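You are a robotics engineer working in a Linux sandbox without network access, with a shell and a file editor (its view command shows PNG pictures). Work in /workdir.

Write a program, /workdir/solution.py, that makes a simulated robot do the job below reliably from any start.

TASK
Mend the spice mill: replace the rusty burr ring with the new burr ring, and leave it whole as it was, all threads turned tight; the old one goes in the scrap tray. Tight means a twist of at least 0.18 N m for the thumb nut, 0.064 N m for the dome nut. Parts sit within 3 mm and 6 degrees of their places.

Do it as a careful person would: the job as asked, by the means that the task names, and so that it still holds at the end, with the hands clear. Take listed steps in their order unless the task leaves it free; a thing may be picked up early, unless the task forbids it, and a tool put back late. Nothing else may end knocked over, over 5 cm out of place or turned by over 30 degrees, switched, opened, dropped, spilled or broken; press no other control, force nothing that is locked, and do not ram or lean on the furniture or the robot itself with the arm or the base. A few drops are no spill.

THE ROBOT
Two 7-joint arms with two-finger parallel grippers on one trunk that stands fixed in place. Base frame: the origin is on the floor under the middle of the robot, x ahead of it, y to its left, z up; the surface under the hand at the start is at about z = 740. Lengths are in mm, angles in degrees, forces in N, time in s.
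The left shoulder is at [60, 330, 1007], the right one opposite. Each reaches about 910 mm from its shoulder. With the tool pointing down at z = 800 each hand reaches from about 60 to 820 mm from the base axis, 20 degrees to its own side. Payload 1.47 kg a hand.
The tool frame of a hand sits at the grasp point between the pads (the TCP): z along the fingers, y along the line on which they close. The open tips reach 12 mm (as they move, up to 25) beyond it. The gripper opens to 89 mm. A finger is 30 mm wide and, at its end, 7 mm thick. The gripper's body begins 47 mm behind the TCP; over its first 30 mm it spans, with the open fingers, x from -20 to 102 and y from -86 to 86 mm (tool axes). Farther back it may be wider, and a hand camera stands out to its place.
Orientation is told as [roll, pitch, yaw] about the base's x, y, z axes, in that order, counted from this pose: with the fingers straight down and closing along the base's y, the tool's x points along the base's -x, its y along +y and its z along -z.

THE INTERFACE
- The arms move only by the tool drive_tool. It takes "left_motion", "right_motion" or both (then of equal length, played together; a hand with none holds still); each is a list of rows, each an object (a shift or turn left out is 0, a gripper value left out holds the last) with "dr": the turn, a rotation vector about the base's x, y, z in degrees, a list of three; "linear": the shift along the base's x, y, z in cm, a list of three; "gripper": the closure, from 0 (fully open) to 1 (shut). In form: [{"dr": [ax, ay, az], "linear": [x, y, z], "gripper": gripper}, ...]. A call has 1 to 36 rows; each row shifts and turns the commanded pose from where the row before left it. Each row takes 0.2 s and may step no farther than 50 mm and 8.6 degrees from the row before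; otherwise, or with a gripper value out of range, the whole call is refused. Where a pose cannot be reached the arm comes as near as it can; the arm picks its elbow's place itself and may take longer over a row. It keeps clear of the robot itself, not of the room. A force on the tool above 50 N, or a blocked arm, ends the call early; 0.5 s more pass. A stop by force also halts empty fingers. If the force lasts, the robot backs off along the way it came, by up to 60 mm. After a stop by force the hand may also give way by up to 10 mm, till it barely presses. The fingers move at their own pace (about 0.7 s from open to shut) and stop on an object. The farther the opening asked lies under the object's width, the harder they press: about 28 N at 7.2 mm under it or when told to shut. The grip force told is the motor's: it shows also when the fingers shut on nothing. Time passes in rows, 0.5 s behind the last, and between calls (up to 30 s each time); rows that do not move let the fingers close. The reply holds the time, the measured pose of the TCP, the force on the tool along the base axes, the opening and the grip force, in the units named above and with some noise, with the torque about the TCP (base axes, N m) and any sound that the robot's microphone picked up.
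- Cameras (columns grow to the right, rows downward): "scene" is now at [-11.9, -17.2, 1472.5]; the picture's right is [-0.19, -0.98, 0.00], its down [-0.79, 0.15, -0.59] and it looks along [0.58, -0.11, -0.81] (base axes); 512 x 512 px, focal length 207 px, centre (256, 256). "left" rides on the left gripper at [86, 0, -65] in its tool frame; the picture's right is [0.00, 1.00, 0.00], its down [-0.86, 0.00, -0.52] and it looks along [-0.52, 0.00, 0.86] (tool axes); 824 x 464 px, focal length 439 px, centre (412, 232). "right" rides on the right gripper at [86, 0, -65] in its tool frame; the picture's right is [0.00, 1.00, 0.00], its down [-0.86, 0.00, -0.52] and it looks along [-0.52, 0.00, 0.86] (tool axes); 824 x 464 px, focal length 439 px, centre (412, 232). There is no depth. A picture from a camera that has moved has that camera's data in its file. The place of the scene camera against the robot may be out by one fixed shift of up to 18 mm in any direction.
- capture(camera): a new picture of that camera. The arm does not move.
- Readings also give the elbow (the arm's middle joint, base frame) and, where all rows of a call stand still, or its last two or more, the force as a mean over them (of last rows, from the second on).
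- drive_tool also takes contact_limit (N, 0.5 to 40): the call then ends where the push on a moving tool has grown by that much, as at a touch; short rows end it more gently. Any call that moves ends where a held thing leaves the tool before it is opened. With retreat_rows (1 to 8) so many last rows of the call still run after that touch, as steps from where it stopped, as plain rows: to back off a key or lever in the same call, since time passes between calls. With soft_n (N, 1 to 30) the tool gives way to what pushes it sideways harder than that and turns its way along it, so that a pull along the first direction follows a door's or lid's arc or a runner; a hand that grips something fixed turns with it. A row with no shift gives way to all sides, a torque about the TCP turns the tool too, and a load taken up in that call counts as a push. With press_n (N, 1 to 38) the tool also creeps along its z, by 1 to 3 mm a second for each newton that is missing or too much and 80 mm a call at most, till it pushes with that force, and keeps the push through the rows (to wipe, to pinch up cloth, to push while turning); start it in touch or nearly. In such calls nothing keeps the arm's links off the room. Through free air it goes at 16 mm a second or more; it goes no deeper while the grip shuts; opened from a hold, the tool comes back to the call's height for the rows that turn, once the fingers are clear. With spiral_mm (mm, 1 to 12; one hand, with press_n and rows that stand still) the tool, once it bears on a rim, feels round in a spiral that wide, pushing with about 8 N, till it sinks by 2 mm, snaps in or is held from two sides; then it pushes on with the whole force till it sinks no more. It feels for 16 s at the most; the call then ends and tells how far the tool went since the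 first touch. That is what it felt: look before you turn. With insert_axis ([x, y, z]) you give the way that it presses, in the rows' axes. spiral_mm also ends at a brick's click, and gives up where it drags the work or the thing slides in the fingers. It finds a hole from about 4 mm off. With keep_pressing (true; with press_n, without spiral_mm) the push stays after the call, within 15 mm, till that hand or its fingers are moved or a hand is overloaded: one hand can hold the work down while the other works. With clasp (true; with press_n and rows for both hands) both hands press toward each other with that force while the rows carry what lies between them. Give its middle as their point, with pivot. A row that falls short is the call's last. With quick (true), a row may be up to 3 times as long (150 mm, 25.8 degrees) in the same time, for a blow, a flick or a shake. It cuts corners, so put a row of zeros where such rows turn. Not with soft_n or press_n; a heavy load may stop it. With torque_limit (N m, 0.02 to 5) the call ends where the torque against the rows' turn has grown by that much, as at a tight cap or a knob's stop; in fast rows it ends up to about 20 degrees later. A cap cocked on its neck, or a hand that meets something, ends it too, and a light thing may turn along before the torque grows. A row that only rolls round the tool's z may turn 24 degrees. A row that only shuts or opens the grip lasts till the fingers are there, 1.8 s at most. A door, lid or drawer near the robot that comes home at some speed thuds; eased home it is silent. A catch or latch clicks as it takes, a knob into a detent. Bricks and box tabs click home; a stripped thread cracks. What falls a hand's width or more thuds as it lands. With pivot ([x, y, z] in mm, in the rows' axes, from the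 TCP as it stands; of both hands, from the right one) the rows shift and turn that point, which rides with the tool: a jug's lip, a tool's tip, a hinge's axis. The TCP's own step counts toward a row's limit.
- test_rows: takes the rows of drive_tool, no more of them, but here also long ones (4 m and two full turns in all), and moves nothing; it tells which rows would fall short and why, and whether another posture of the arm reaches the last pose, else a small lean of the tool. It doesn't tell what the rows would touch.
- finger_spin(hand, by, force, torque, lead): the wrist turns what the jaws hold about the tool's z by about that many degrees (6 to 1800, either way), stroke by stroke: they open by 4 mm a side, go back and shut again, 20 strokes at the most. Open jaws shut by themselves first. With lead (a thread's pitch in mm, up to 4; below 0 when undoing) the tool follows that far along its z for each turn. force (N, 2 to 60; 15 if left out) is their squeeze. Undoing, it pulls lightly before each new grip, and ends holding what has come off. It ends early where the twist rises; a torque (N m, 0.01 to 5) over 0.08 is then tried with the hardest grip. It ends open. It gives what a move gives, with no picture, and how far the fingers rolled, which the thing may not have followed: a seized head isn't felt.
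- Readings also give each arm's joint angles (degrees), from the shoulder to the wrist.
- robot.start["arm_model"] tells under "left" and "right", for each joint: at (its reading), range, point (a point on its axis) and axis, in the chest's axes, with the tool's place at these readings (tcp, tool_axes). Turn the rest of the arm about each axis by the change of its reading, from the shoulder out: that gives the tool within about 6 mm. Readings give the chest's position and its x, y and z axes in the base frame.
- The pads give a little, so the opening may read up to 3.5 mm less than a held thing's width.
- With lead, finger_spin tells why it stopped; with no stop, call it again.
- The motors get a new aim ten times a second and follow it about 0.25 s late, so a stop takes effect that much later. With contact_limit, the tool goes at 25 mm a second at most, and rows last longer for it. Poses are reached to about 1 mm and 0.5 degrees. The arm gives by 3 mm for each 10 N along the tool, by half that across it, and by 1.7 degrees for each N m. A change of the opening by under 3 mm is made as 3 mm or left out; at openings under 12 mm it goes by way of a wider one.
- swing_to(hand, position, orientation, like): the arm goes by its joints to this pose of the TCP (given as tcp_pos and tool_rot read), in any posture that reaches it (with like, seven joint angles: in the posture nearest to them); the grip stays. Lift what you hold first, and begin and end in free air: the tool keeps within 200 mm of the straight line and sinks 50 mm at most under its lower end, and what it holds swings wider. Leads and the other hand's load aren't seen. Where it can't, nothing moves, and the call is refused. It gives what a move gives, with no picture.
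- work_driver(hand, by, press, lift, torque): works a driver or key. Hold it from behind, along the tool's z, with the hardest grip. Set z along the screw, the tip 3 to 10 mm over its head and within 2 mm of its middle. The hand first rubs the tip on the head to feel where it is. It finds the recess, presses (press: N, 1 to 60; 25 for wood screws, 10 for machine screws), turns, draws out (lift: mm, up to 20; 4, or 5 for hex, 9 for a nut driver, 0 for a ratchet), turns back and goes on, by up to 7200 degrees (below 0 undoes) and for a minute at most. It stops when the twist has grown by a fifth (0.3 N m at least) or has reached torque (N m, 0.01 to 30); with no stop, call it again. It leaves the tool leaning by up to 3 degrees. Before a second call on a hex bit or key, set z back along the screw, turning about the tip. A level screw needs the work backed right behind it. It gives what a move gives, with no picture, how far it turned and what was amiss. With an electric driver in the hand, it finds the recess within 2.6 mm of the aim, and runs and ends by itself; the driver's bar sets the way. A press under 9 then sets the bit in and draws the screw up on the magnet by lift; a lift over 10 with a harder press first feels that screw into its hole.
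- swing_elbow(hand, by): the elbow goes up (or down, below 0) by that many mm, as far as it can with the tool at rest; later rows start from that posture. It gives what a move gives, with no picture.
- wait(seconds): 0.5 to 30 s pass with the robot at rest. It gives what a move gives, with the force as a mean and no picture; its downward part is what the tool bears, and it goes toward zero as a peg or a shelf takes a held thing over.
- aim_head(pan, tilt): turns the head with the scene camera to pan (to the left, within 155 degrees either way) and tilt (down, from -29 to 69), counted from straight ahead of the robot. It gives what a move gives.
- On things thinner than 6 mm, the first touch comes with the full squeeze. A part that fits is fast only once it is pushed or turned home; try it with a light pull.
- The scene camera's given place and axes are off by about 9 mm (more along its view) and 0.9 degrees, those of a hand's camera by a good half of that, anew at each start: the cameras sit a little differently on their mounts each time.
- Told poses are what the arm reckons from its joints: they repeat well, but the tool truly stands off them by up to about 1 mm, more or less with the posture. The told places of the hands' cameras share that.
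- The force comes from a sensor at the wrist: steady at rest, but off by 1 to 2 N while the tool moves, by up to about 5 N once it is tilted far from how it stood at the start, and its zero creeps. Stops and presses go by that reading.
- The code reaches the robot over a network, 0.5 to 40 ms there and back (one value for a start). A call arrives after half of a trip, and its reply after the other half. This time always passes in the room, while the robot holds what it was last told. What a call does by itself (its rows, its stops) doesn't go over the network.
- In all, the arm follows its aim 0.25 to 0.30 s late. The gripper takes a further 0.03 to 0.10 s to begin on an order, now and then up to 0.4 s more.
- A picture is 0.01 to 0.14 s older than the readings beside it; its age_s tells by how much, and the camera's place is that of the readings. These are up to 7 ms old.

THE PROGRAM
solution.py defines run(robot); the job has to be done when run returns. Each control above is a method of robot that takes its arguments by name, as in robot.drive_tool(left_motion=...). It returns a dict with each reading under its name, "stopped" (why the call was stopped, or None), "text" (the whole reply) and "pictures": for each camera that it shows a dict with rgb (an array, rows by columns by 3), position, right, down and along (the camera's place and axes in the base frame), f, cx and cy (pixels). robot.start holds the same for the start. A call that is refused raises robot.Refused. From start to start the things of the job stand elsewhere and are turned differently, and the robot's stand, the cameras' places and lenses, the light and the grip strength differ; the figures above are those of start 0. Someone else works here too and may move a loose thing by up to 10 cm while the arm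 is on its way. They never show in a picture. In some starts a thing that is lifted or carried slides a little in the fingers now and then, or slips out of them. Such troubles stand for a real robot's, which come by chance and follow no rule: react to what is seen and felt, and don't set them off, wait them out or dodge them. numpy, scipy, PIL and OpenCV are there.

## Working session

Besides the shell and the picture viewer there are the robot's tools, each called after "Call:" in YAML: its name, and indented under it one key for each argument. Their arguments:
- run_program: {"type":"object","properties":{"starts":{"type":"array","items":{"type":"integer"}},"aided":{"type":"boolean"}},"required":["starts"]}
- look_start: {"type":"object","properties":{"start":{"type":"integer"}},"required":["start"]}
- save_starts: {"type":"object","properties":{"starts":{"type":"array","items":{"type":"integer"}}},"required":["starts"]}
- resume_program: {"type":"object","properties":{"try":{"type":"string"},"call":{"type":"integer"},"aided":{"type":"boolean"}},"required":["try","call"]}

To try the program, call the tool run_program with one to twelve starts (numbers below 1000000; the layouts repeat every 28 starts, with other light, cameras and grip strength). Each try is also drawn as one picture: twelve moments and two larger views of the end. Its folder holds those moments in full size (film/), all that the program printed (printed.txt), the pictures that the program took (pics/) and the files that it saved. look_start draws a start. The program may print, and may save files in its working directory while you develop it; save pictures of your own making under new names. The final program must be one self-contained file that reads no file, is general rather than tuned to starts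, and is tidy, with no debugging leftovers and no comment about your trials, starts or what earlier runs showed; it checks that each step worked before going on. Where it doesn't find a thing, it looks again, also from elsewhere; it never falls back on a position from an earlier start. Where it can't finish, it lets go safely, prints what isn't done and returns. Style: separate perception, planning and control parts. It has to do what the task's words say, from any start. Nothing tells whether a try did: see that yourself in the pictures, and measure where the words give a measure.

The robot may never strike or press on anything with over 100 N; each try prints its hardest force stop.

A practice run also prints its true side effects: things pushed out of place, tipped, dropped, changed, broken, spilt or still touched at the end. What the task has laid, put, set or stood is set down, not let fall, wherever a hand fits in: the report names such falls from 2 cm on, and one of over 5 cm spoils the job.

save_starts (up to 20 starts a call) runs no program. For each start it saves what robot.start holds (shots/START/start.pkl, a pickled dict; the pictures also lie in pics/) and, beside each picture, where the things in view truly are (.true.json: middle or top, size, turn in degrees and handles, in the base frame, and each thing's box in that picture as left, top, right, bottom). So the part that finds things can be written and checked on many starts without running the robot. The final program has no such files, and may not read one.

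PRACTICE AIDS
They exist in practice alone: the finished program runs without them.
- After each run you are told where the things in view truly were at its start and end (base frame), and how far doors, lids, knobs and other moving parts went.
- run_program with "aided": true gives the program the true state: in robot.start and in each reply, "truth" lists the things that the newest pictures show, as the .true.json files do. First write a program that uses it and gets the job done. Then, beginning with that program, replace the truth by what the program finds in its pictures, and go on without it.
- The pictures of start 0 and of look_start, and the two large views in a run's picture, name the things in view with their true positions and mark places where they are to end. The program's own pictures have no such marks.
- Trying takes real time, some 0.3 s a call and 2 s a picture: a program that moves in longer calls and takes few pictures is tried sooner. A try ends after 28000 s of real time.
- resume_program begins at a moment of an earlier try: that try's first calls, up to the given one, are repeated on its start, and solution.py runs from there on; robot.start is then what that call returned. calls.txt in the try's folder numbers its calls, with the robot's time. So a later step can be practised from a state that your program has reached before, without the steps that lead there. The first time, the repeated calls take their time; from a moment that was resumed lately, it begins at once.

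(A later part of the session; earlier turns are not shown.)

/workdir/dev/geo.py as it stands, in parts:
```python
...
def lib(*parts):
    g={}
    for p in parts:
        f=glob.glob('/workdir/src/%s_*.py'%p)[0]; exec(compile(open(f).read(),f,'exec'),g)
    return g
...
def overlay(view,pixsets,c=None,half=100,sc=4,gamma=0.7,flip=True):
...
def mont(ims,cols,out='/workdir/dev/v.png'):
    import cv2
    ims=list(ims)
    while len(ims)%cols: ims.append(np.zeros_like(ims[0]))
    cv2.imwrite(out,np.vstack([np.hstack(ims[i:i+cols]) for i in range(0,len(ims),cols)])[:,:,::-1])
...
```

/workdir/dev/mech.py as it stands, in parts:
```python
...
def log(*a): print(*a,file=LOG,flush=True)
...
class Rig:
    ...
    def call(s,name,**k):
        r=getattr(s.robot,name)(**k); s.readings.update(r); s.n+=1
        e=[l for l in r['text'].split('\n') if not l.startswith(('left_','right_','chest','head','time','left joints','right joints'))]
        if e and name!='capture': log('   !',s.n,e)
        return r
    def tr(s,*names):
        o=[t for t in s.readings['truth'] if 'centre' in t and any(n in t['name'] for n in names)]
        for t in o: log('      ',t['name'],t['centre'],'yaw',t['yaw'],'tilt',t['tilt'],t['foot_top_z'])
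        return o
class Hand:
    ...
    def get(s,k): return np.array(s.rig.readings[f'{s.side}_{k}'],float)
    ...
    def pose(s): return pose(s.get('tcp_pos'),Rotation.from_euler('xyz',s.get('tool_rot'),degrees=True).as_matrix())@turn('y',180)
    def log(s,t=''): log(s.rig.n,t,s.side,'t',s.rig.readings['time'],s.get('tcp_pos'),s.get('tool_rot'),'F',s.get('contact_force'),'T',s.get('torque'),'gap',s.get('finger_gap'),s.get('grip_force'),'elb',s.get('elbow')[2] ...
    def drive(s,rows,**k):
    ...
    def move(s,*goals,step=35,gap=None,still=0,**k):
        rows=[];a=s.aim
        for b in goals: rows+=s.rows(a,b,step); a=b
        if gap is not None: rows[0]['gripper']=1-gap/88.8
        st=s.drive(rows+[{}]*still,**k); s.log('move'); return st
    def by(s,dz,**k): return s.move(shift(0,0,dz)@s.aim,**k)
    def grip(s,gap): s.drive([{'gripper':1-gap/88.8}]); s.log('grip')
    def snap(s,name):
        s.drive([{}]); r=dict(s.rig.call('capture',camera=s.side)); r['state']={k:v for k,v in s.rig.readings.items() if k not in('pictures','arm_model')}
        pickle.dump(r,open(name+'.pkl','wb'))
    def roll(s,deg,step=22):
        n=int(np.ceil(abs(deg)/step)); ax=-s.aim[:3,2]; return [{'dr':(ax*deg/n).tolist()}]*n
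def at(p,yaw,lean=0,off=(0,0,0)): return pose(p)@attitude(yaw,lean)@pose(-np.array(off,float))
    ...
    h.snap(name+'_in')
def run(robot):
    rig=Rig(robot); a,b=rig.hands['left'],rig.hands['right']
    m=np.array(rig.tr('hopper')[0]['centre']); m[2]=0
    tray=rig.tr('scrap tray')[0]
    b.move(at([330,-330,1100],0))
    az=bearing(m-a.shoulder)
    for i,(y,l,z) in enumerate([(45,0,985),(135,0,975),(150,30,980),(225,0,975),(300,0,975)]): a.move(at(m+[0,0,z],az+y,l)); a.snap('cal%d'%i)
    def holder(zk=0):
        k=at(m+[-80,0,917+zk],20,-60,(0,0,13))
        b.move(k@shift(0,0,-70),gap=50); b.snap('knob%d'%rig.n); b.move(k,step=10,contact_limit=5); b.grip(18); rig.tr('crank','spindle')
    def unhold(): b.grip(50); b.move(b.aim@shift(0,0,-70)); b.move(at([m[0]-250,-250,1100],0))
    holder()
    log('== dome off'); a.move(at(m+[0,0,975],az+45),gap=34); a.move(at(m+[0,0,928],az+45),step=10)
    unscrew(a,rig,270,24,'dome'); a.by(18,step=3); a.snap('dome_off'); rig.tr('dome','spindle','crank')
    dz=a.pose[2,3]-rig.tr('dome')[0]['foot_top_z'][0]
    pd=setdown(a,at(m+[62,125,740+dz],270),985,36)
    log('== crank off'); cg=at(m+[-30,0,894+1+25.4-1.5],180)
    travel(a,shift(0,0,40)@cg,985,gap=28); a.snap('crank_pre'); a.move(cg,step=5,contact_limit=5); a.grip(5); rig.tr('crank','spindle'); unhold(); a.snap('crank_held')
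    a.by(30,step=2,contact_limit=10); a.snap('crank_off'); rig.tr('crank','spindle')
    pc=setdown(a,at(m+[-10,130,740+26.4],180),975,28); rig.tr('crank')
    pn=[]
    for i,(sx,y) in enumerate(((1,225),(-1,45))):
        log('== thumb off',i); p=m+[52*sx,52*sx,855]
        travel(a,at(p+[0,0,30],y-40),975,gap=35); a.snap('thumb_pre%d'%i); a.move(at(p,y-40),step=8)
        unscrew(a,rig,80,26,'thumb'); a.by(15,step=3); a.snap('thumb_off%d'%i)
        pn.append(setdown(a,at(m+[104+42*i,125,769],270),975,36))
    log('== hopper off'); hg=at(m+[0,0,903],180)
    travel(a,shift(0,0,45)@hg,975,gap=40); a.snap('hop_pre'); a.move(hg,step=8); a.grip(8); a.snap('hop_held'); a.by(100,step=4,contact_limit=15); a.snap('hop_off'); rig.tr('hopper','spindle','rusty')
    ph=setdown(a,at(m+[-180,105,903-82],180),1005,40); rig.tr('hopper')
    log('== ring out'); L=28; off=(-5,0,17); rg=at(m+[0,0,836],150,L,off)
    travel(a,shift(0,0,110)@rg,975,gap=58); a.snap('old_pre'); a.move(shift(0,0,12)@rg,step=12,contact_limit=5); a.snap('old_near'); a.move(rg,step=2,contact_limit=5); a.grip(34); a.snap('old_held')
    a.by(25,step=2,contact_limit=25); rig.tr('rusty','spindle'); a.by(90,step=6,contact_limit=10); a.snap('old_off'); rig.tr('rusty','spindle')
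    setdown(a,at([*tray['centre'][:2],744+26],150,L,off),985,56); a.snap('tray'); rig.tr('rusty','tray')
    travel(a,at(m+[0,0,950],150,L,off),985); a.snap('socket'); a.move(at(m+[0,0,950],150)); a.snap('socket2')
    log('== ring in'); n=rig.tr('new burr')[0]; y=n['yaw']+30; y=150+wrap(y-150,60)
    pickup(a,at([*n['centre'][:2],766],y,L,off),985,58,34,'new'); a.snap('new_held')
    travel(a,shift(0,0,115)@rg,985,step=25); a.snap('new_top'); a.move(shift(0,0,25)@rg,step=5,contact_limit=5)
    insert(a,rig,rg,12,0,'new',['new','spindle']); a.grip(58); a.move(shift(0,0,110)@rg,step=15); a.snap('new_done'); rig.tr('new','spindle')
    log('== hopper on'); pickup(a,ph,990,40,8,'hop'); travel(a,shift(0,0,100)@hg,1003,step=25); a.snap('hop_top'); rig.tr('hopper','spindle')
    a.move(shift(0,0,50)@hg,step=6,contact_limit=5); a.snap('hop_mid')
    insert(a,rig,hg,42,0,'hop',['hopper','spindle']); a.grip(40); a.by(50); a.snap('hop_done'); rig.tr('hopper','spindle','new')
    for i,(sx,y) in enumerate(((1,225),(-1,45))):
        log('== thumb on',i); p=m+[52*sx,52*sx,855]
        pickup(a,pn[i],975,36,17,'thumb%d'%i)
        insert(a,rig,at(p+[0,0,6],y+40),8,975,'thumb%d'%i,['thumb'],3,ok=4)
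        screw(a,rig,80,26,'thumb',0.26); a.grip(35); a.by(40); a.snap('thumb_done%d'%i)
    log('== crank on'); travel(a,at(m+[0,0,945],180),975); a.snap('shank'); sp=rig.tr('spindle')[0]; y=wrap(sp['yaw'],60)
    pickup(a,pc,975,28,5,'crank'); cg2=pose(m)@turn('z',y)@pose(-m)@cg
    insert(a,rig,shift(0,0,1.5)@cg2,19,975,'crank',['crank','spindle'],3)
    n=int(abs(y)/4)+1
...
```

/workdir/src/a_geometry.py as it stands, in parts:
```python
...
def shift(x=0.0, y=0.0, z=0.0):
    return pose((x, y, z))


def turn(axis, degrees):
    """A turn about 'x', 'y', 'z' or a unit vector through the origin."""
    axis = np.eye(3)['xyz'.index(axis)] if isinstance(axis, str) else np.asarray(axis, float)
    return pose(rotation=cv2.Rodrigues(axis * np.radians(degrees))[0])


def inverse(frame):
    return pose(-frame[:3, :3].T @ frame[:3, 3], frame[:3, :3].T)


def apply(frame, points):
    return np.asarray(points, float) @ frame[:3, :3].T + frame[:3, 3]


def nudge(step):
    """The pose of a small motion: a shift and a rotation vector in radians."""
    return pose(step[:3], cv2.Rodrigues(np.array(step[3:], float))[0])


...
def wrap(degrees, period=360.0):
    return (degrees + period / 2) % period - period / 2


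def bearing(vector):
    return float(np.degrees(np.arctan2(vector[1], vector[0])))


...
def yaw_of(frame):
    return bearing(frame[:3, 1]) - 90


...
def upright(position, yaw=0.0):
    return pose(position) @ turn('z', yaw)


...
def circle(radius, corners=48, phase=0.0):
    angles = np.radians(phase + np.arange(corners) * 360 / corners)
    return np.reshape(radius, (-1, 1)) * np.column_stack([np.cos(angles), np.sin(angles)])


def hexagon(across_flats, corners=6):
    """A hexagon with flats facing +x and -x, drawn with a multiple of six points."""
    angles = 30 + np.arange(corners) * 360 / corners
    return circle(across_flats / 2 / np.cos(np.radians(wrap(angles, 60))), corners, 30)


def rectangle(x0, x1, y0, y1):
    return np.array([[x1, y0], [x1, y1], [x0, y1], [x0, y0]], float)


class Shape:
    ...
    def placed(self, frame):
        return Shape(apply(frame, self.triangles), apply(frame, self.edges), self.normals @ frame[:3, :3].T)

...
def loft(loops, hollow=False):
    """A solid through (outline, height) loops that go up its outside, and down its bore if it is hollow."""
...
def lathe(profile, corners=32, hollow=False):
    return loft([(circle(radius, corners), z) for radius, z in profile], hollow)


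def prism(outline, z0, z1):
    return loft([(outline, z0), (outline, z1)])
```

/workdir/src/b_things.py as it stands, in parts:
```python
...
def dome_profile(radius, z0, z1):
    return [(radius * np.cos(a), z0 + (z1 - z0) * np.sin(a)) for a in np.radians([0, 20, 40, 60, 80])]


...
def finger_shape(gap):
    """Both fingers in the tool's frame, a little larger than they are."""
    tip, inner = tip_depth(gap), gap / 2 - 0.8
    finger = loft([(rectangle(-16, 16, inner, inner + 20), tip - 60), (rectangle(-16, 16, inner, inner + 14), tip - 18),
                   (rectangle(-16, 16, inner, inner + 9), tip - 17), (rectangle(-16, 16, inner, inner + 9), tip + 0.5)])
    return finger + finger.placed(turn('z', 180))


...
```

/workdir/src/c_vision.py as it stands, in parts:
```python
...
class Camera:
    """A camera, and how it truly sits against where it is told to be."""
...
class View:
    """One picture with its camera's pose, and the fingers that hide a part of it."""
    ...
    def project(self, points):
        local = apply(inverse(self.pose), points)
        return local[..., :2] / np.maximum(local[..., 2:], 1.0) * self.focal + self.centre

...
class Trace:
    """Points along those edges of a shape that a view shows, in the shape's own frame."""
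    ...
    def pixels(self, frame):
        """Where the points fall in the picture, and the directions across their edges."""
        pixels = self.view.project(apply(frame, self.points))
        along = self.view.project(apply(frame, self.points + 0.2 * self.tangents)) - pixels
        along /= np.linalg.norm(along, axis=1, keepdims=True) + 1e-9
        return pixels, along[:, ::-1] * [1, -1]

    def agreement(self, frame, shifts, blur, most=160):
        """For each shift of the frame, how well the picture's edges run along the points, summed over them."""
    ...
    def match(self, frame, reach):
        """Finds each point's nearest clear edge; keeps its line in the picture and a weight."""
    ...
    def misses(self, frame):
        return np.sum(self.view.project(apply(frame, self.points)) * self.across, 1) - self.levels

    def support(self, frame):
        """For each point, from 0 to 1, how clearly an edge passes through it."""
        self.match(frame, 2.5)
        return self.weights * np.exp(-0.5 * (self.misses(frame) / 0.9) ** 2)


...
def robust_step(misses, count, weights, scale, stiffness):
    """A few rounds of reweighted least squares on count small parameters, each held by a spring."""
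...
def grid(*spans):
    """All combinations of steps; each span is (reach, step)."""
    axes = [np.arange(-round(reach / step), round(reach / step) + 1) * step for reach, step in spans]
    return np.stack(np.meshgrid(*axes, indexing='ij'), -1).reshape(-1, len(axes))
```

```bash
cd /workdir; python - <<'E'
src=open('dev/mech.py').read()
src=src[:src.index('def run(robot):')]
src+='''
def run(robot):
    rig=Rig(robot); a,b=rig.hands['left'],rig.hands['right']
    m=np.array(rig.tr('hopper')[0]['centre']); m[2]=0
    def J(h,t): log(t,'t',rig.readings['time'],h.get('tcp_pos'),h.get('tool_rot'),h.get('joint angles'),h.get('elbow'))
    b.move(at([330,-330,1100],0))
    az=bearing(m-a.shoulder)
    for y in (45,135,225,300,150): a.move(at(m+[0,0,985],az+y))
    a.move(at(m+[0,0,985],az+180,40)); a.move(at(m+[200,0,985],az+180,40)); a.move(at(m+[0,0,985],az+180,0))
    J(a,'drifted'); rig.call('swing_elbow',hand='left',by=300); J(a,'elbow up'); 
    a.aim=a.pose
    for y in (45,135,225,300,150): a.move(at(m+[0,0,985],az+y))
    J(a,'drifted')
    q=a.get('joint angles'); like=[-az,20,0,q[3],0,q[5],-30]
    rig.call('swing_to',hand='left',position=a.get('tcp_pos').tolist(),orientation=a.get('tool_rot').tolist(),like=like); J(a,'swung')
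    a.aim=a.pose
    rig.call('swing_elbow',hand='left',by=-60); J(a,'elbow down'); rig.call('swing_elbow',hand='left',by=300); J(a,'elbow up'); 
    J(b,'b'); rig.call('swing_elbow',hand='right',by=300); J(b,'elbow up'); b.aim=b.pose
    k=at(m+[-80,0,917],20,-60,(0,0,13))
    b.move(k@shift(0,0,-70),gap=50); J(b,'pre'); rig.call('swing_elbow',hand='right',by=300); J(b,'elbow up'); b.aim=b.pose
    b.move(k,step=10,contact_limit=5); b.grip(18)
    a.move(at(m+[0,0,975],az+45),gap=34); a.snap('pre'); a.move(at(m+[0,0,928],az+45),step=10)
    def state(t):
        T=[]
        for j in range(3): a.drive([{},{}]); T.append(float(a.get('torque')[2]))
        o={t['name'][:4]:t for t in rig.readings['truth'] if 'centre' in t}
        log('S',t,'%.0f'%yaw_of(a.pose),'T %.3f %.2f'%(np.mean(T),np.ptp(T)),'Fb',b.get('mean force'),'sp',o['burr']['yaw'],'cr',o['cran']['yaw'],o['cran']['tilt'],'rel',wrap(o['dome']['yaw']-o['burr']['yaw']))
        return np.mean(T)
    state('free'); a.grip(12); state('gripped')
    for i in range(14): a.drive(a.roll(4)); state('loosen')
    a.drive(a.roll(120)); state('loose'); a.drive(a.roll(-110)); state('back')
    for i in range(40):
        a.drive(a.roll(-3))
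        if state('tighten')>0.17: break
    for i in range(25): a.drive(a.roll(4)); state('loosen')
    b.by(4); state('raised')
    for i in range(45):
        a.drive(a.roll(-3))
        if state('tighten')>0.17: break
    r=rig.call('wait',seconds=2); log(r['text']); r=rig.call('wait',seconds=2); log(r['left_torque']); r=rig.call('wait',seconds=2); log(r['left_torque'])
    a.grip(35); a.by(50); b.grip(50); b.move(b.aim@shift(0,0,-70)); rig.tr('crank','spindle','dome')
'''
open('solution.py','w').write(open('src/a_geometry.py').read()+src)
E
```

```text
(no output)
```

Call:
run_program:
  starts: [0,24]
  aided: true

```text
start 0: the program ran to its end; ended at 449 s after 445 calls; force stops 0; side effects: none; picture: runs/017_start0/film.png
truly, at the start (base frame, mm): spice drawer middle [555.0, -5.0, 771.0], turned -180.0 degrees; burr spindle middle [555.0, -30.0, 861.0], turned -180.0 degrees; new burr ring middle [728.0, -49.0, 753.0], turned -87.0 degrees; hopper middle [555.0, -30.0, 858.0], turned -180.0 degrees; crank handle middle [513.0, -30.0, 912.0], turned -180.0 degrees; thumb nut middle [607.0, 22.0, 833.0], turned -180.0 degrees; thumb nut middle [503.0, -82.0, 833.0], turned -180.0 degrees; dome nut middle [555.0, -30.0, 911.0], turned -180.0 degrees; rusty burr ring middle [555.0, -30.0, 823.0], turned -180.0 degrees; scrap tray top [369.0, -139.0, 744.0], turned 180.0 degrees; mill leaflet middle [575.0, -308.0, 873.0], turned -180.0 degrees; scrap tray middle [369.0, -139.0, 753.0], turned 180.0 degrees; spice mill box middle [555.0, -30.0, 790.0], turned -180.0 degrees
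truly, at the end (base frame, mm): spice drawer middle [555.0, -5.0, 771.0], turned -180.0 degrees; burr spindle middle [555.0, -30.0, 861.0], turned 172.0 degrees; new burr ring middle [728.0, -49.0, 753.0], turned -87.0 degrees; hopper middle [555.0, -30.0, 858.0], turned -180.0 degrees; crank handle middle [513.0, -31.0, 914.0], turned -179.0 degrees; thumb nut middle [607.0, 22.0, 833.0], turned -180.0 degrees; thumb nut middle [503.0, -82.0, 833.0], turned -180.0 degrees; dome nut middle [555.0, -30.0, 911.0], turned 172.0 degrees; rusty burr ring middle [555.0, -30.0, 823.0], turned 180.0 degrees; scrap tray top [369.0, -139.0, 744.0], turned 180.0 degrees; spice mill box middle [555.0, -30.0, 790.0], turned -180.0 degrees; scrap tray middle [369.0, -139.0, 753.0], turned 180.0 degrees; mill leaflet middle [575.0, -308.0, 873.0], turned -180.0 degrees; treat beaker middle [895.0, -30.0, 782.0], turned -180.0 degrees; treat beaker middle [895.0, -120.0, 782.0], turned -180.0 degrees; treat beaker middle [895.0, -210.0, 782.0], turned -180.0 degrees

start 24: the program ran to its end; ended at 454 s after 445 calls; force stops 0; side effects: none; picture: runs/017_start24/film.png
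truly, at the start (base frame, mm): spice drawer middle [555.0, 145.0, 771.0], turned -180.0 degrees; burr spindle middle [555.0, 120.0, 861.0], turned -180.0 degrees; new burr ring middle [792.0, 101.0, 753.0], turned 6.0 degrees; hopper middle [555.0, 120.0, 858.0], turned -180.0 degrees; crank handle middle [513.0, 120.0, 912.0], turned -180.0 degrees; thumb nut middle [607.0, 172.0, 833.0], turned -180.0 degrees; thumb nut middle [503.0, 68.0, 833.0], turned -180.0 degrees; dome nut middle [554.0, 120.0, 911.0], turned -180.0 degrees; rusty burr ring middle [555.0, 120.0, 823.0], turned -180.0 degrees; scrap tray top [391.0, 94.0, 744.0], turned 179.0 degrees; mill leaflet middle [575.0, -158.0, 873.0], turned -180.0 degrees; scrap tray middle [391.0, 94.0, 753.0], turned 179.0 degrees; spice mill box middle [555.0, 120.0, 790.0], turned -180.0 degrees
truly, at the end (base frame, mm): burr spindle middle [555.0, 120.0, 861.0], turned 172.0 degrees; new burr ring middle [792.0, 101.0, 753.0], turned 6.0 degrees; hopper middle [555.0, 120.0, 858.0], turned -180.0 degrees; crank handle middle [513.0, 119.0, 914.0], turned -180.0 degrees; thumb nut middle [607.0, 172.0, 833.0], turned -180.0 degrees; thumb nut middle [503.0, 68.0, 833.0], turned -180.0 degrees; dome nut middle [554.0, 120.0, 911.0], turned 172.0 degrees; rusty burr ring middle [555.0, 120.0, 823.0], turned -180.0 degrees; spice mill box middle [555.0, 120.0, 790.0], turned -180.0 degrees; scrap tray middle [391.0, 94.0, 753.0], turned 179.0 degrees; mill leaflet middle [575.0, -158.0, 873.0], turned -180.0 degrees; treat beaker middle [895.0, 120.0, 782.0], turned -180.0 degrees; treat beaker middle [895.0, 30.0, 782.0], turned -180.0 degrees; treat beaker middle [895.0, -60.0, 782.0], turned -180.0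 degrees
```

```bash
cd /workdir; grep -v "^S \| move \| grip " runs/017_start0/log.txt | cut -c1-200 | sed -E 's/ +/ /g' | head -50; for s in 0 24; do python - $s <<'E'
import sys,re
o=[];last=None
for l in open(f'runs/017_start{sys.argv[1]}/log.txt'):
    m=re.match(r'S (\S+) (\S+) T (\S+) (\S+) Fb \[(.*?)\] sp (\S+) cr (\S+) (\S+) rel (\S+)',l)
    if not m: continue
    if m[1]!=last: o.append('\n'+m[1]+'(tilt %s):'%m[8]); last=m[1]
    f=[float(x) for x in m[5].split()]
    o.append('%.0f/%.0f:%.2f,%.1f'%(float(m[6])%360-180,float(m[9]),float(m[3]),f[1]))
print(' '.join(o))
E
done
```

```text
 hopper [555.0, -30.0, 858.0] yaw -180.0 tilt 0 [822.0, 894.0]
drifted t 23.6 [555.8 -30.1 984.1] [ 0.2 0.2 143.9] [ 47.4 29. -15.9 76. 8.1 75.9 -4.7] [ 197.2 202.8 1238.8]
 ! 10 ['left hand out of reach, approached as far as the arm can: row 1']
elbow up t 24.4 [555.7 -30.1 984.4] [ 0.2 0.2 143.9] [ 47.4 29. -15.9 76. 8.1 75.9 -4.7] [ 197.2 202.8 1238.8]
drifted t 41.6 [555.3 -29.9 985.8] [ -0.4 -0.2 114.1] [ 43.4 28.6 -10.1 75.7 4.5 76.1 -32.4] [ 201. 209. 1239.7]
swung t 42.6 [555.3 -29.9 985.5] [ -0.4 -0.3 114.3] [ 36. 28.3 0.2 75.8 -0.6 75.9 -29.4] [ 209.9 220.8 1239.8]
elbow down t 44.5 [556. -30.1 986.1] [ -0.4 -0.2 114.3] [ -6.5 51.2 75.6 72.5 -49.4 90.4 -4.7] [ 301.1 306. 1181.1]
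 ! 18 ['left hand out of reach, approached as far as the arm can: row 1']
elbow up t 46.1 [555.2 -30.2 985.2] [ -0.4 -0.2 114.3] [ 16.1 31. 28.6 75.3 -15.1 77.4 -21.2] [ 236.2 253. 1234.2]
b t 46.1 [ 330. -329.9 1099.7] [-0.1 -0.1 -0.3] [ 75.2 -62.3 -36.3 125.9 -33.5 107.7 -134.8] [ 28.9 -570.2 1181. ]
 ! 19 ['right hand out of reach, approached as far as the arm can: row 1']
elbow up t 47.5 [ 329.4 -329.9 1099.5] [-0.1 0.1 -0.2] [ 30.1 -43.1 -18.4 128.9 -12.6 92.8 -164. ] [ -73.9 -427.1 1254.8]
pre t 50.1 [407.4 -55.3 958.1] [ -0.4 -59.8 20.4] [ -26.9 -44.8 65. 166.7 -27.2 -27.1 -116.5] [ -89.1 -201.1 1230.9]
 ! 21 ['right hand out of reach, approached as far as the arm can: row 1']
elbow up t 51.7 [407.9 -54.8 958.6] [ -0.1 -59.9 20.4] [ -14.9 -26.7 70.7 166.5 28.3 -27.6 -166.3] [ -40. -252. 1276.9]
time: 439.4
left_tcp_pos: [555.0, -30.3, 928.9]
left_tool_rot: [-0.1, -0.1, -1.5]
left_contact_force: [0.9, -1.6, -0.2]
left_mean force: [0.95, -1.75, -0.08]
left_torque: [0.03, 0.02, 0.32]
left_finger_gap: 23.7
left_grip_force: 28.1
left_joint angles: [4.3, 36.9, 44.2, 82.3, -26.2, 71.2, -130.4]
left_elbow: [263.2, 278.2, 1219.0]
right_tcp_pos: [465.3, -32.7, 927.8]
right_tool_rot: [0.1, -60.2, 19.9]
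right_contact_force: [1.8, 2.5, -1.9]
right_mean force: [1.52, 2.2, -1.88]
right_torque: [0.07, 0.04, -0.08]
right_finger_gap: 23.7
right_grip_force: 16.8
right_joint angles: [-55.7, -28.4, 100.1, 157.0, 10.3, -34.6, -151.6]
right_elbow: [19.9, -179.2, 1259.9]
chest position: [-0.0, 0.1, 1007.1]
chest axes: [[1.0, 0.0, -0.0001], [0.0, 1.0, 0.0], [0.0001, 0.0, 1.0]]
head pan, tilt: [-10.8, 53.7]
[0.07, -0.01, 0.31]
[0.03, 0.06, 0.3]
 burr spindle [555.0, -30.0, 861.0] yaw 172.0 tilt 0 [810.0, 912.0]
 crank handle [513.0, -31.0, 914.0] yaw -179.0 tilt 1 [893.0, 934.0]
 dome nut [555.0, -30.0, 911.0] yaw 172.0 tilt 0 [901.0, 921.0]

free(tilt 3): 1/0:0.01,-0.2 
gripped(tilt 3): 1/0:0.01,-0.3 
loosen(tilt 2): 5/0:0.01,-0.1 9/0:-0.03,-0.4 9/4:-0.09,-0.6 9/8:-0.08,-0.6 9/12:-0.08,-0.8 9/16:-0.06,-0.7 9/19:-0.05,-0.6 9/24:-0.03,-0.7 8/29:-0.02,-0.5 8/32:-0.01,-0.5 8/37:-0.02,-0.4 8/41:-0.02,-0.5 8/45:-0.01,-0.3 8/48:-0.02,-0.6 
loose(tilt 3): 7/169:0.00,-0.3 
back(tilt 3): -5/72:-0.01,-0.5 
tighten(tilt 3): -5/69:0.00,-0.4 -6/66:0.00,-0.4 -6/63:0.01,-0.3 -6/60:0.01,-0.4 -6/57:0.00,-0.4 -6/54:0.01,-0.3 -6/52:0.00,-0.4 -6/48:0.01,-0.3 -6/45:0.00,-0.4 -6/42:0.01,-0.4 -6/39:0.01,-0.3 -6/36:0.01,-0.4 -6/33:0.00,-0.2 -6/30:0.01,-0.2 -6/27:0.02,-0.1 -6/24:0.02,-0.1 -6/21:0.03,-0.1 -6/18:0.04,-0.2 -6/15:0.04,-0.1 -7/13:0.06,0.0 -7/10:0.07,0.1 -7/7:0.08,0.2 -7/4:0.08,0.2 -7/1:0.09,0.3 -8/0:0.18,1.0 
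loosen(tilt 2): -5/0:-0.02,0.2 -1/0:-0.01,0.2 3/0:-0.02,0.3 7/0:-0.01,0.4 9/2:-0.08,-0.1 9/6:-0.09,-0.4 9/10:-0.08,-0.4 9/14:-0.07,-0.5 9/18:-0.07,-0.5 8/23:-0.05,-0.5 8/27:-0.03,-0.4 8/30:-0.02,-0.4 8/35:-0.02,-0.8 8/39:-0.01,-0.6 8/43:-0.02,-0.6 8/46:-0.02,-0.6 8/51:-0.01,-0.6 8/55:-0.02,-0.6 7/60:-0.01,-0.7 7/64:-0.01,-0.7 7/67:-0.01,-0.6 7/71:-0.01,-0.5 7/76:-0.01,-0.3 7/80:-0.02,-0.6 7/83:-0.01,-0.5 
raised(tilt 1): 7/83:0.00,-0.2 
tighten(tilt 1): 4/83:-0.00,-0.2 1/83:0.00,-0.3 -2/84:0.00,-0.4 -5/84:0.00,-0.1 -7/83:0.00,-0.1 -7/80:0.01,0.0 -7/77:0.01,0.0 -7/73:0.01,0.1 -7/71:0.01,0.2 -7/67:0.01,0.2 -7/64:0.01,0.2 -7/61:0.01,0.2 -7/58:0.01,0.1 -7/55:0.01,0.1 -7/52:0.01,0.1 -7/49:0.01,0.1 -7/46:0.01,0.1 -8/44:0.01,0.1 -8/41:0.00,0.0 -8/38:0.01,0.0 -8/35:0.01,-0.1 -8/32:0.00,0.0 -8/29:0.00,0.0 -8/26:0.00,-0.1 -8/23:0.02,-0.0 -8/20:0.03,0.0 -8/17:0.04,0.1 -8/14:0.05,0.1 -9/12:0.06,0.2 -9/9:0.07,0.3 -9/6:0.10,0.5 -9/3:0.11,0.6 -9/0:0.10,0.6 -10/0:0.34,2.2

free(tilt 2): 1/0:0.00,-0.2 
gripped(tilt 2): 1/0:0.01,-0.1 
loosen(tilt 2): 5/0:-0.00,0.0 9/0:-0.06,-0.1 9/4:-0.08,-0.2 10/7:-0.08,-0.3 10/11:-0.07,-0.4 9/16:-0.09,-0.5 9/20:-0.06,-0.4 9/24:-0.04,-0.3 9/28:-0.02,-0.2 9/32:-0.01,-0.1 9/36:-0.01,-0.1 9/40:-0.02,-0.5 9/44:-0.02,-0.5 9/48:-0.01,-0.4 
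loose(tilt 2): 8/169:-0.01,-0.3 
back(tilt 2): -5/72:-0.01,-0.3 
tighten(tilt 2): -6/70:0.00,-0.3 -6/67:0.01,-0.2 -6/64:0.01,-0.1 -6/61:0.00,-0.2 -6/58:0.01,-0.1 -6/55:0.01,-0.1 -6/52:0.01,-0.0 -6/49:0.00,-0.0 -6/46:0.00,-0.0 -6/43:0.01,-0.1 -6/40:0.01,-0.1 -6/37:0.02,-0.0 -6/34:0.01,-0.1 -6/31:0.00,-0.1 -6/28:0.01,-0.1 -6/25:0.02,0.0 -6/22:0.05,0.3 -6/19:0.05,0.2 -6/16:0.08,0.5 -7/14:0.07,0.3 -7/11:0.08,0.3 -7/8:0.12,0.7 -7/5:0.10,0.5 -7/2:0.12,0.8 -8/0:0.19,1.0 
loosen(tilt 2): -5/0:0.00,-0.1 0/0:0.01,-0.1 4/0:0.00,0.1 7/0:0.00,0.3 9/2:-0.08,-0.3 9/6:-0.10,-0.4 9/10:-0.08,-0.3 9/15:-0.06,-0.5 9/18:-0.04,-0.4 9/22:-0.02,-0.3 9/26:-0.01,-0.2 9/30:-0.00,-0.2 9/34:0.01,-0.1 9/38:0.00,-0.2 9/42:0.00,-0.2 9/46:0.00,-0.2 9/50:0.00,-0.2 8/55:-0.01,-0.2 8/59:0.00,-0.3 8/64:0.00,-0.2 8/67:0.00,-0.3 8/71:0.01,-0.3 8/75:0.02,-0.3 8/79:0.01,-0.3 8/83:0.00,-0.4 
raised(tilt 0): 8/83:0.01,-0.3 
tighten(tilt 0): 6/82:0.02,-0.3 2/83:0.02,-0.2 0/83:0.02,-0.3 -4/83:0.03,-0.3 -6/82:0.02,-0.3 -7/80:0.03,-0.3 -7/77:0.02,-0.3 -7/75:0.02,-0.2 -7/71:0.03,-0.2 -7/68:0.03,-0.3 -7/66:0.03,-0.3 -7/62:0.03,-0.3 -8/60:0.03,-0.3 -8/57:0.04,-0.3 -8/55:0.03,-0.4 -8/51:0.02,-0.2 -8/48:0.03,-0.1 -8/45:0.03,-0.1 -8/42:0.03,-0.5 -8/39:0.03,-0.4 -8/37:0.03,-0.3 -8/33:0.04,-0.1 -8/30:0.03,-0.2 -8/27:0.04,-0.5 -8/25:0.04,-0.4 -8/21:0.03,0.1 -8/18:0.07,0.0 -8/15:0.07,-0.2 -9/14:0.08,-0.2 -9/11:0.10,0.1 -9/8:0.12,0.2 -9/5:0.13,0.3 -9/1:0.14,0.3 -10/0:0.34,1.9
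```

```bash
cd /workdir; cat > dev/off.py <<'E'
from geo import *
import time,os
g=lib('a','b','c'); globals().update(g)
def load(f,cam):
    r=pickle.load(open(f,'rb')); h=list(r['pictures'])[0]; st=r['state']
    v=View(r['pictures'][h],cam,st[h+'_finger_gap']); v.truth=r['truth']; v.state=st; v.hand=h
    v.tool[:3,3]=st[h+'_tcp_pos']; v.told=v.tool@CAMERA_MOUNT; v.fingers=finger_shape(st[h+'_finger_gap']).placed(v.tool)
    return v
def fit_view(v,shape,frame):
    for spans,blur in ((((16,2),(16,2),(24,4)),3.),(((3,.75),(3,.75),(8,1.5)),1.2)):
        t=Trace(v,shape,frame); c=apply(inverse(v.pose),apply(frame,t.points)).mean(0)
        o=grid(*spans)@(v.pose[:3,:3]@np.column_stack([[1,0,0],[0,1,0],c/c[2]])).T
        frame=pose(o[t.agreement(frame,o,blur).argmax()])@frame
    t=Trace(v,shape,frame)
    for reach in (4,4,3,3,2):
        t.match(frame,reach)
        st=robust_step(lambda x:t.misses(frame@nudge(x)),6,t.weights,reach/2.5,(np.array([.1,.1,.1,3e3,3e3,3e3]),np.zeros(6)))
        frame=frame@nudge(st)
    return t,frame
def bundle(views,shape,frame):
    cam=views[0].camera; ts=[]
    for v in views: ts.append(fit_view(v,shape,frame)[0])
    for it,reach in enumerate((20,8,3,2,2,2)):
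        if it==2: ts=[Trace(v,shape,frame) for v in views]
        if it>=2:
            for t in ts: t.match(frame,reach)
        e0=cam.error
        def m(x):
            cam.error=e0@nudge(x[:6]); f=frame@nudge([*x[6:9],0,0,x[9]]); return np.concatenate([t.misses(f) for t in ts])
        st=robust_step(m,10,np.concatenate([t.weights for t in ts]),reach/2.5,(np.full(10,1e-3),np.zeros(10)))
        cam.error=e0@nudge(st[:6]); frame=frame@nudge([*st[6:9],0,0,st[9]])
    return ts,frame
def vec(T): return np.r_[T[:3,3],Rotation.from_matrix(T[:3,:3]).as_rotvec(degrees=True)]
MILL=BOX+HOPPER+THUMB_NUT.placed(shift(52,52,4))+THUMB_NUT.placed(shift(-52,-52,4))+DOME_NUT.placed(shift(0,0,79))+CRANK.placed(shift(0,0,72.3)@turn('y',-2.6))
def truth(v,name): return [t for t in v.truth if name in t['name'] and 'centre' in t]
def calibrated(s):
    f=f'/workdir/dev/cal{s}.npy'; cam=Camera()
    if not os.path.exists(f):
        vs=[load(f'/workdir/runs/016_start{s}/cal{i}.pkl',cam) for i in range(5)]
        c=truth(vs[0],'hopper')[0]['centre']; ts,F=bundle(vs,MILL,shift(c[0],c[1],822))
        print(s,'cam',vec(cam.error),'mill',vec(F)-[c[0],c[1],822,0,0,0],np.array([t.support(F).mean() for t in ts]))
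        np.save(f,[cam.error,F])
    cam.error,F=np.load(f); return cam,F
def pic(s,n,cam): return load(f'/workdir/runs/016_start{s}/{n}.pkl',cam)
def planar(v,shape,frame,others=(),dof=(0,1,5),reaches=(5,4,3,2,2)):
    dof=list(dof); t=Trace(v,shape,frame,others,2.5)
    def full(x): o=np.zeros(6); o[dof]=x; return o
    for reach in reaches:
        t.match(frame,reach)
        st=robust_step(lambda x:t.misses(frame@nudge(full(x))),len(dof),t.weights,reach/2.5,(np.array([.1,.1,.1,30,30,30])[dof],np.zeros(len(dof))))
        frame=frame@nudge(full(st))
    return t,frame
if __name__=='__main__':
    for s in (13,10,23,41,38,51,12,24): calibrated(s)
    ims=[]
    for s in (13,24):
        cam,F=calibrated(s)
        sock=loft([(hexagon(46),-12),(hexagon(46),0),(hexagon(45.9),0),(hexagon(45.9),-12)],True)
        for n,sh,fr,c,half in (('socket2',sock+SPINDLE,F,[0,0,30],110),('old_near',RING,F@shift(0,0,-12),[0,0,10],110),('shank',SPINDLE+HOPPER,F,[0,0,76],55)):
            v=pic(s,n,cam); t=Trace(v,sh,fr,spacing=4*half/110)
            ims.append(overlay(v,[t.pixels(fr)[0]],v.project(apply(F,c)),half,275/half))
    mont(ims,3)
E
cd dev; python off.py
```

```text
13 cam [-3.6  -0.42 -3.24  0.04  0.06  0.76] mill [ 0.25  0.07  0.01  0.    0.   -0.04] [0.76 0.78 0.75 0.71 0.74]
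10 cam [-1.56  0.49 -3.76 -0.72 -0.11 -0.04] mill [-0.05  0.17 -0.18  0.    0.   -0.04] [0.77 0.8  0.78 0.73 0.75]
23 cam [-2.59 -3.03 -4.91  0.58  0.28 -0.3 ] mill [-0.01  0.24  0.18  0.    0.    0.03] [0.76 0.8  0.76 0.73 0.72]
41 cam [-0.05  3.18  8.46  0.33 -0.03  0.54] mill [-1.18 -0.02  0.03  0.    0.   -0.16] [0.71 0.79 0.76 0.75 0.73]
38 cam [-3.95 -0.85  4.92 -0.42 -0.09  0.33] mill [ 0.02  0.35 -0.34  0.    0.   -0.01] [0.64 0.71 0.69 0.64 0.69]
51 cam [-1.67  2.96  6.27  0.06  0.16  0.14] mill [ 0.09 -0.22 -0.77  0.    0.    0.02] [0.75 0.82 0.76 0.72 0.75]
12 cam [ 0.87  6.77 -5.99 -0.16 -0.03  0.45] mill [-0.56  1.97  0.66  0.    0.   -0.49] [0.72 0.78 0.73 0.73 0.73]
24 cam [-8.75 -1.92  0.92  0.41  0.13  0.03] mill [-0.08  0.45 -0.3   0.    0.    0.09] [0.78 0.81 0.77 0.74 0.75]
```

View /workdir/dev/v.png

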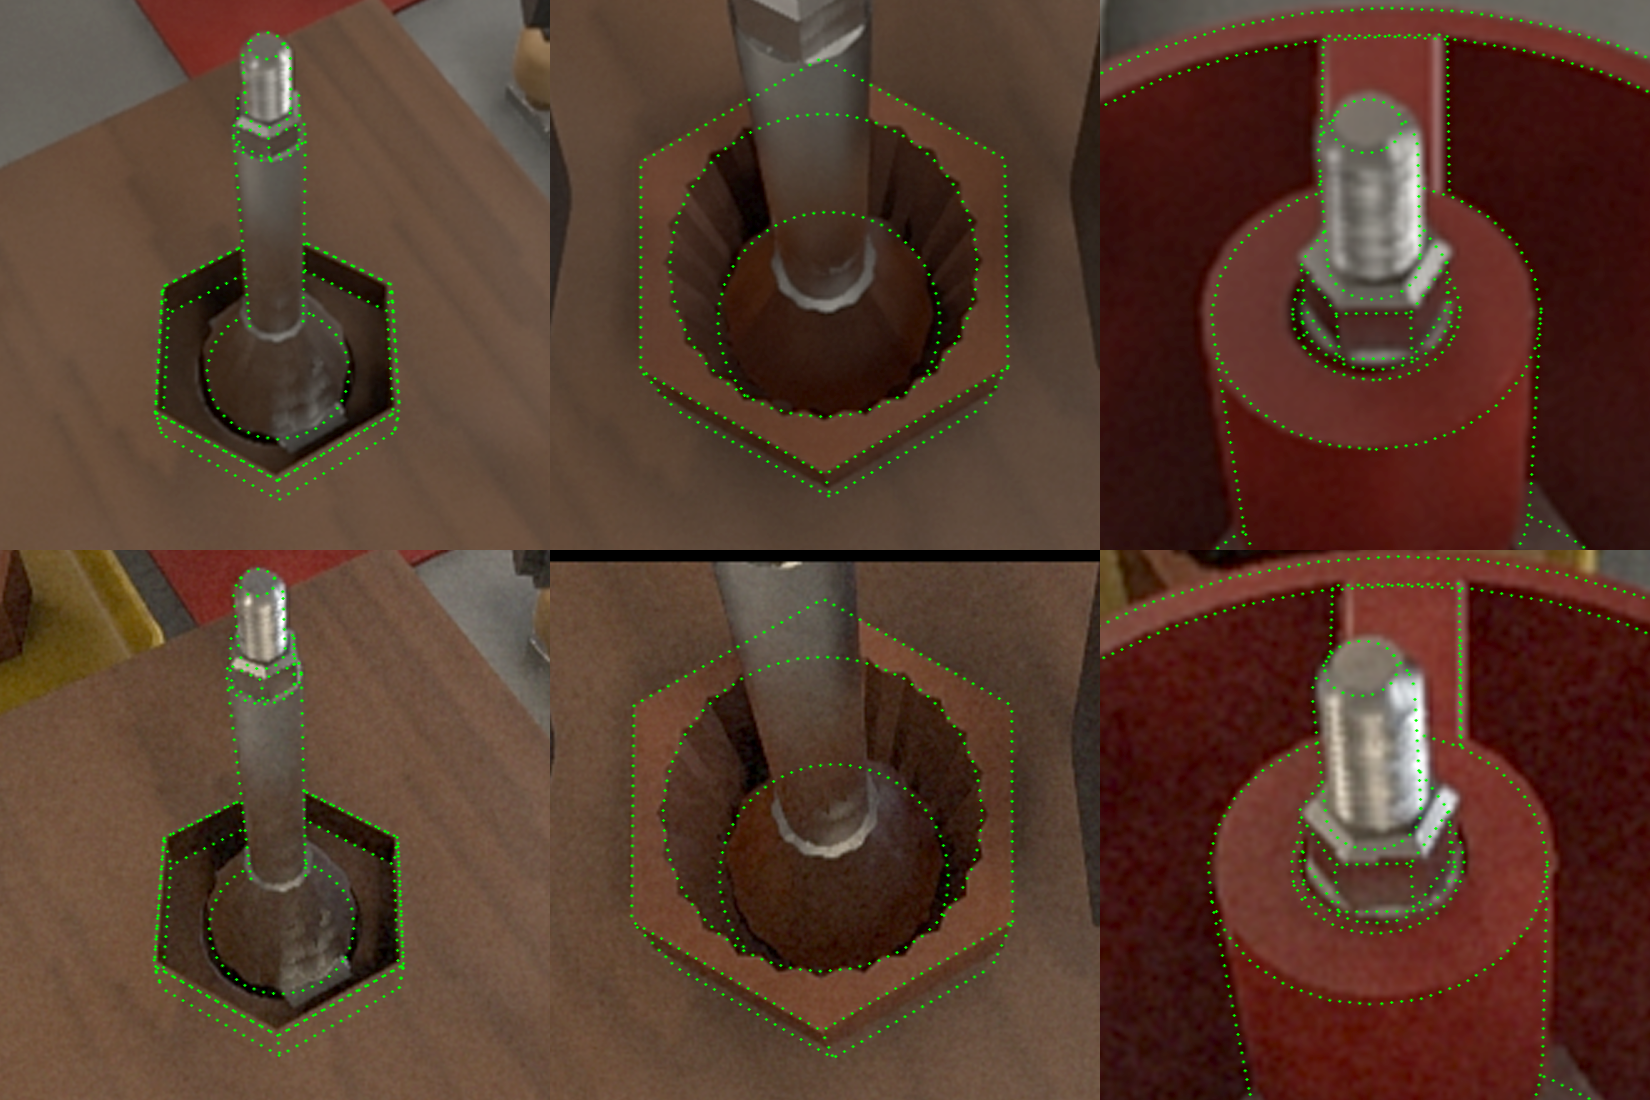

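```bash
cd /workdir/dev; cat > d2.py <<'E'
from off import *
def spindle(d):
    shank=hexagon(d['af'],24); cone,shaft,thread,tip=(circle(r,24,30) for r in (14.5,d['sh'],d['th'],d['tp']))
    return loft([(shaft,60),(shaft,d['z0']),(shank,d['z0']+.01),(shank,d['z1']),(thread,d['z1']),(thread,d['z2']-d['ch']),(tip,d['z2'])])
def ringf(d): return loft([(hexagon(d['af'],36),0),(hexagon(d['af'],36),d['h']),(circle(d['r1'],36,30),d['h']),(circle(d['r0'],36,30),0)],True)
def crankf(d):
    hub,hole=circle(d['hub'],24,30),hexagon(d['hole'],24)
    s=loft([(hub,0),(hub,d['hh']),(hole,d['hh']),(hole,0)],True)+prism(rectangle(-d['cl'],-8,-d['cw'],d['cw']),d['c0'],d['c1'])
    return s+lathe([(5.8,d['c1']),(5.8,d['k0']),(d['kr'],d['k1'])]+dome_profile(d['kr'],d['k2'],d['kt']),24).placed(shift(-d['kx']))
def sockf(d): return loft([(hexagon(d['af']+.02),-d['dp']),(hexagon(d['af']+.02),0),(hexagon(d['af']),0),(hexagon(d['af']),-d['dp'])],True)
def score(f,d,items):
    sh=f(d); tot=[]
    for v,fr,oth in items:
        t=Trace(v,sh,fr,oth,2.); tot.append(t.support(fr).mean())
    return np.mean(tot)
def opt(f,d,items,refit=True):
    for it in range(3):
        if refit: items=[(v,planar(v,f(d),fr,oth,reaches=(4,3,2) if it else (8,6,4,3,2))[1],oth) for v,fr,oth in items]
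        for k in d:
            c=[(score(f,{**d,k:d[k]+x},items),d[k]+x) for x in np.array([-2,-1,0,1,2])*(.4,.2,.15)[it]]
            d[k]=round(max(c)[1],2)
    print(f.__name__,{k:float(x) for k,x in d.items()},round(score(f,d,items),2)); return items,d
S={s:calibrated(s) for s in (13,10,41,24,12,51)}
items=[]
for s in (13,10,24):
    cam,F=S[s]
    for n in ('shank','hop_pre','hop_done'):
        v=pic(s,n,cam); items.append((v,F@turn('z',wrap(truth(v,'spindle')[0]['yaw'],60)),[HOPPER.placed(F)]))
it1,d1=opt(spindle,dict(af=8.2,sh=5,th=3,tp=2.1,z0=73,z1=78.2,z2=90.5,ch=1.5),items)
items=[]
for s in (13,10,24,12,51):
    cam,F=S[s]
    for n in ('new_table','tray'):
      if os.path.exists(f'/workdir/runs/016_start{s}/{n}.pkl'):
        v=pic(s,n,cam); t=truth(v,'new burr' if n=='new_table' else 'rusty')[0]; items.append((v,upright([*t['centre'][:2],F[2,3]-82+4*(n=='tray')],t['yaw']),[]))
it2,d2=opt(ringf,dict(af=44,h=26,r1=18.5,r0=15.5),items)
items=[]
for s in (13,10,24,41):
    cam,F=S[s]; v=pic(s,'crank_table',cam); t=truth(v,'crank')[0]; items.append((v,upright([*t['centre'][:2],F[2,3]-82],t['yaw']+180)@shift(41),[]))
it3,d3=opt(crankf,dict(hub=11,hole=9,hh=7,cl=89,cw=7.1,c0=.8,c1=6.2,k0=11,k1=18.5,kr=12,k2=33,kt=39.8,kx=80),items)
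items=[(pic(s,n,S[s][0]),S[s][1],[SPINDLE.placed(S[s][1]),prism(rectangle(-60,60,-60,60),-30,-13).placed(S[s][1])]) for s in (13,10,24,12) for n in ('socket','socket2')]
it4,d4=opt(sockf,dict(af=45.5,dp=12),items)
ims=[]
for its,f,d,c,half in ((it1,spindle,d1,[0,0,80],50),(it2,ringf,d2,[0,0,13],90),(it3,crankf,d3,[-40,0,10],170)):
    for v,fr,oth in (its[0],its[2],its[-1]): ims.append(overlay(v,[Trace(v,f(d),fr,oth,half/25).pixels(fr)[0]],v.project(apply(fr,c)),half,220/half))
mont(ims,3)
E
python d2.py
```

```text
spindle {'af': 8.4, 'sh': 5.0, 'th': 3.0, 'tp': 2.9, 'z0': 73.0, 'z1': 78.2, 'z2': 90.5, 'ch': 0.7} 0.72
ringf {'af': 44.0, 'h': 26.25, 'r1': 18.65, 'r0': 14.85} 0.73Traceback (most recent call last):
  File "/workdir/dev/d2.py", line 39, in <module>
    cam,F=S[s]; v=pic(s,'crank_table',cam); t=truth(v,'crank')[0]; items.append((v,upright([*t['centre'][:2],F[2,3]-82],t['yaw']+180)@shift(41),[]))
                  ~~~^^^^^^^^^^^^^^^^^^^^^
  File "/workdir/dev/off.py", line 44, in pic
    def pic(s,n,cam): return load(f'/workdir/runs/016_start{s}/{n}.pkl',cam)
                             ~~~~^^^^^^^^^^^^^^^^^^^^^^^^^^^^^^^^^^^^^^^^^^^
  File "/workdir/dev/off.py", line 5, in load
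    r=pickle.load(open(f,'rb')); h=list(r['pictures'])[0]; st=r['state']
                  ~~~~^^^^^^^^
FileNotFoundError: [Errno 2] No such file or directory: '/workdir/runs/016_start41/crank_table.pkl'
```

View /workdir/dev/v.png

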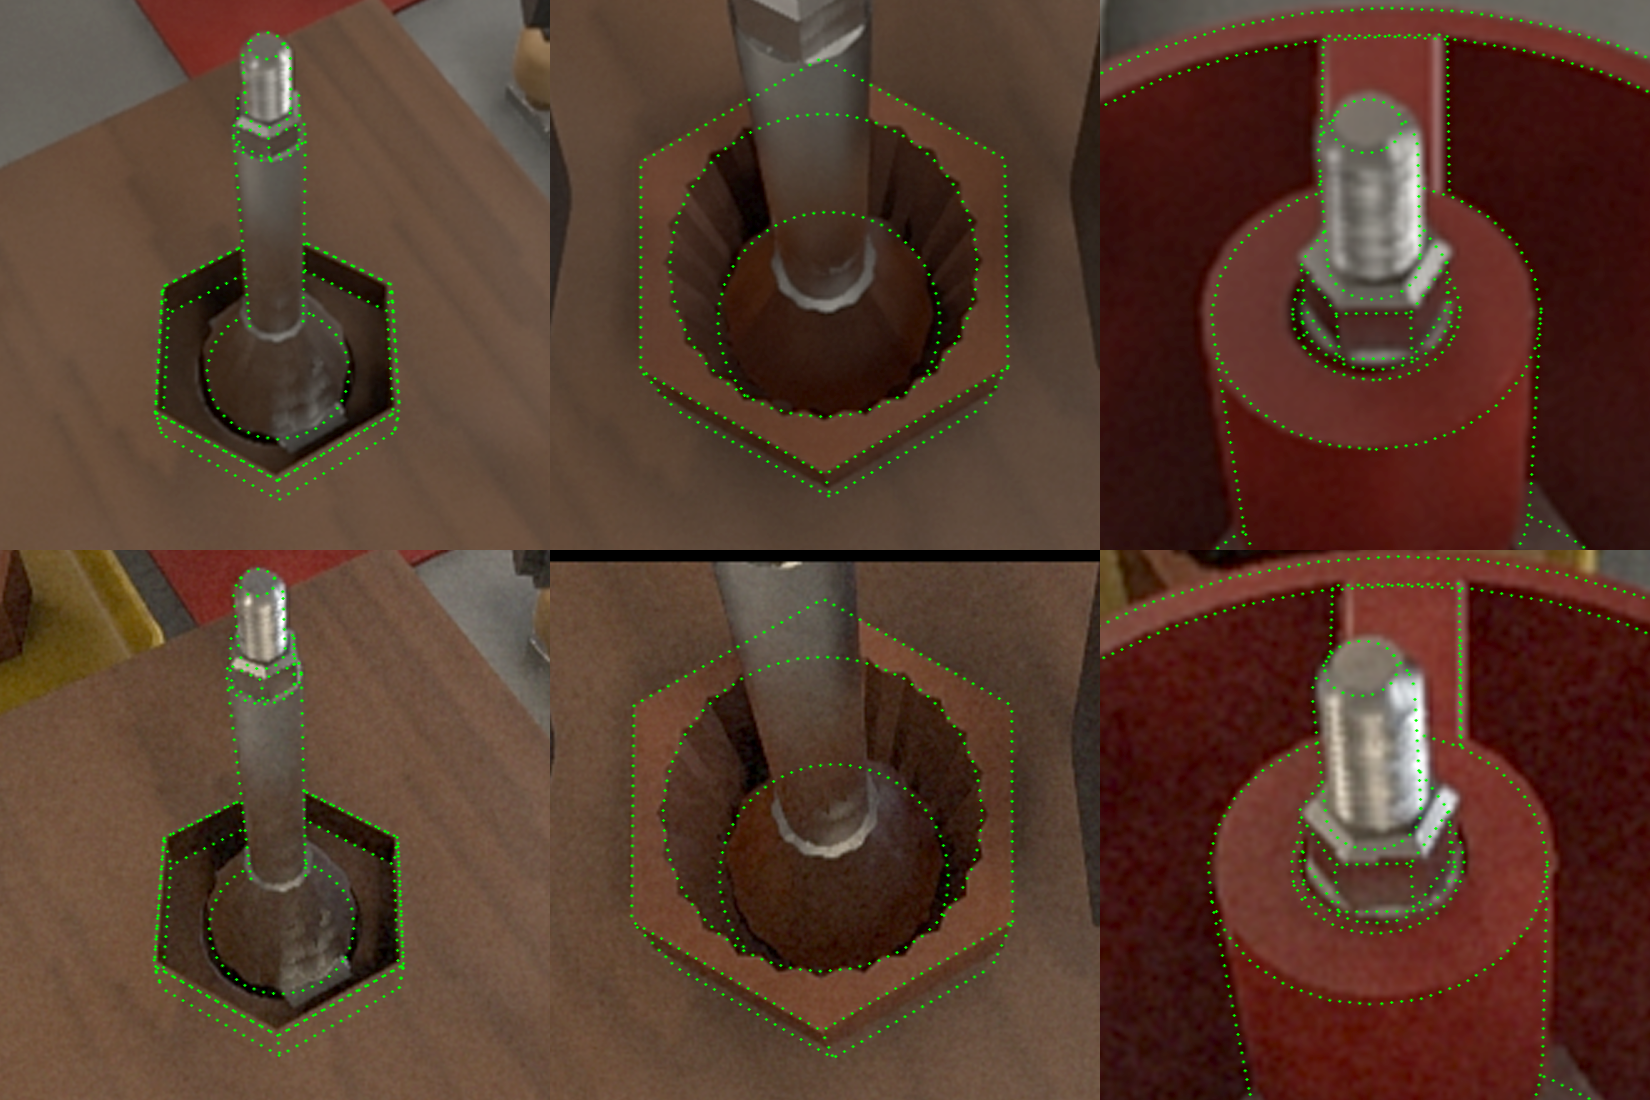

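```bash
cd /workdir/dev; sed -i 's/for s in (13,10,24,41):/for s in (13,10,24):/; s/mont(ims,3)/mont(ims[3:],3)/' d2.py; python d2.py
```

```text
spindle {'af': 8.4, 'sh': 5.0, 'th': 3.0, 'tp': 2.9, 'z0': 73.0, 'z1': 78.2, 'z2': 90.5, 'ch': 0.7} 0.72
ringf {'af': 44.0, 'h': 26.25, 'r1': 18.65, 'r0': 14.85} 0.73
crankf {'hub': 11.0, 'hole': 8.8, 'hh': 6.6, 'cl': 88.05, 'cw': 6.9, 'c0': 0.6, 'c1': 5.6, 'k0': 10.6, 'k1': 18.3, 'kr': 12.0, 'k2': 32.6, 'kt': 39.8, 'kx': 80.4} 0.8
sockf {'af': 44.5, 'dp': 11.3} 0.78
```

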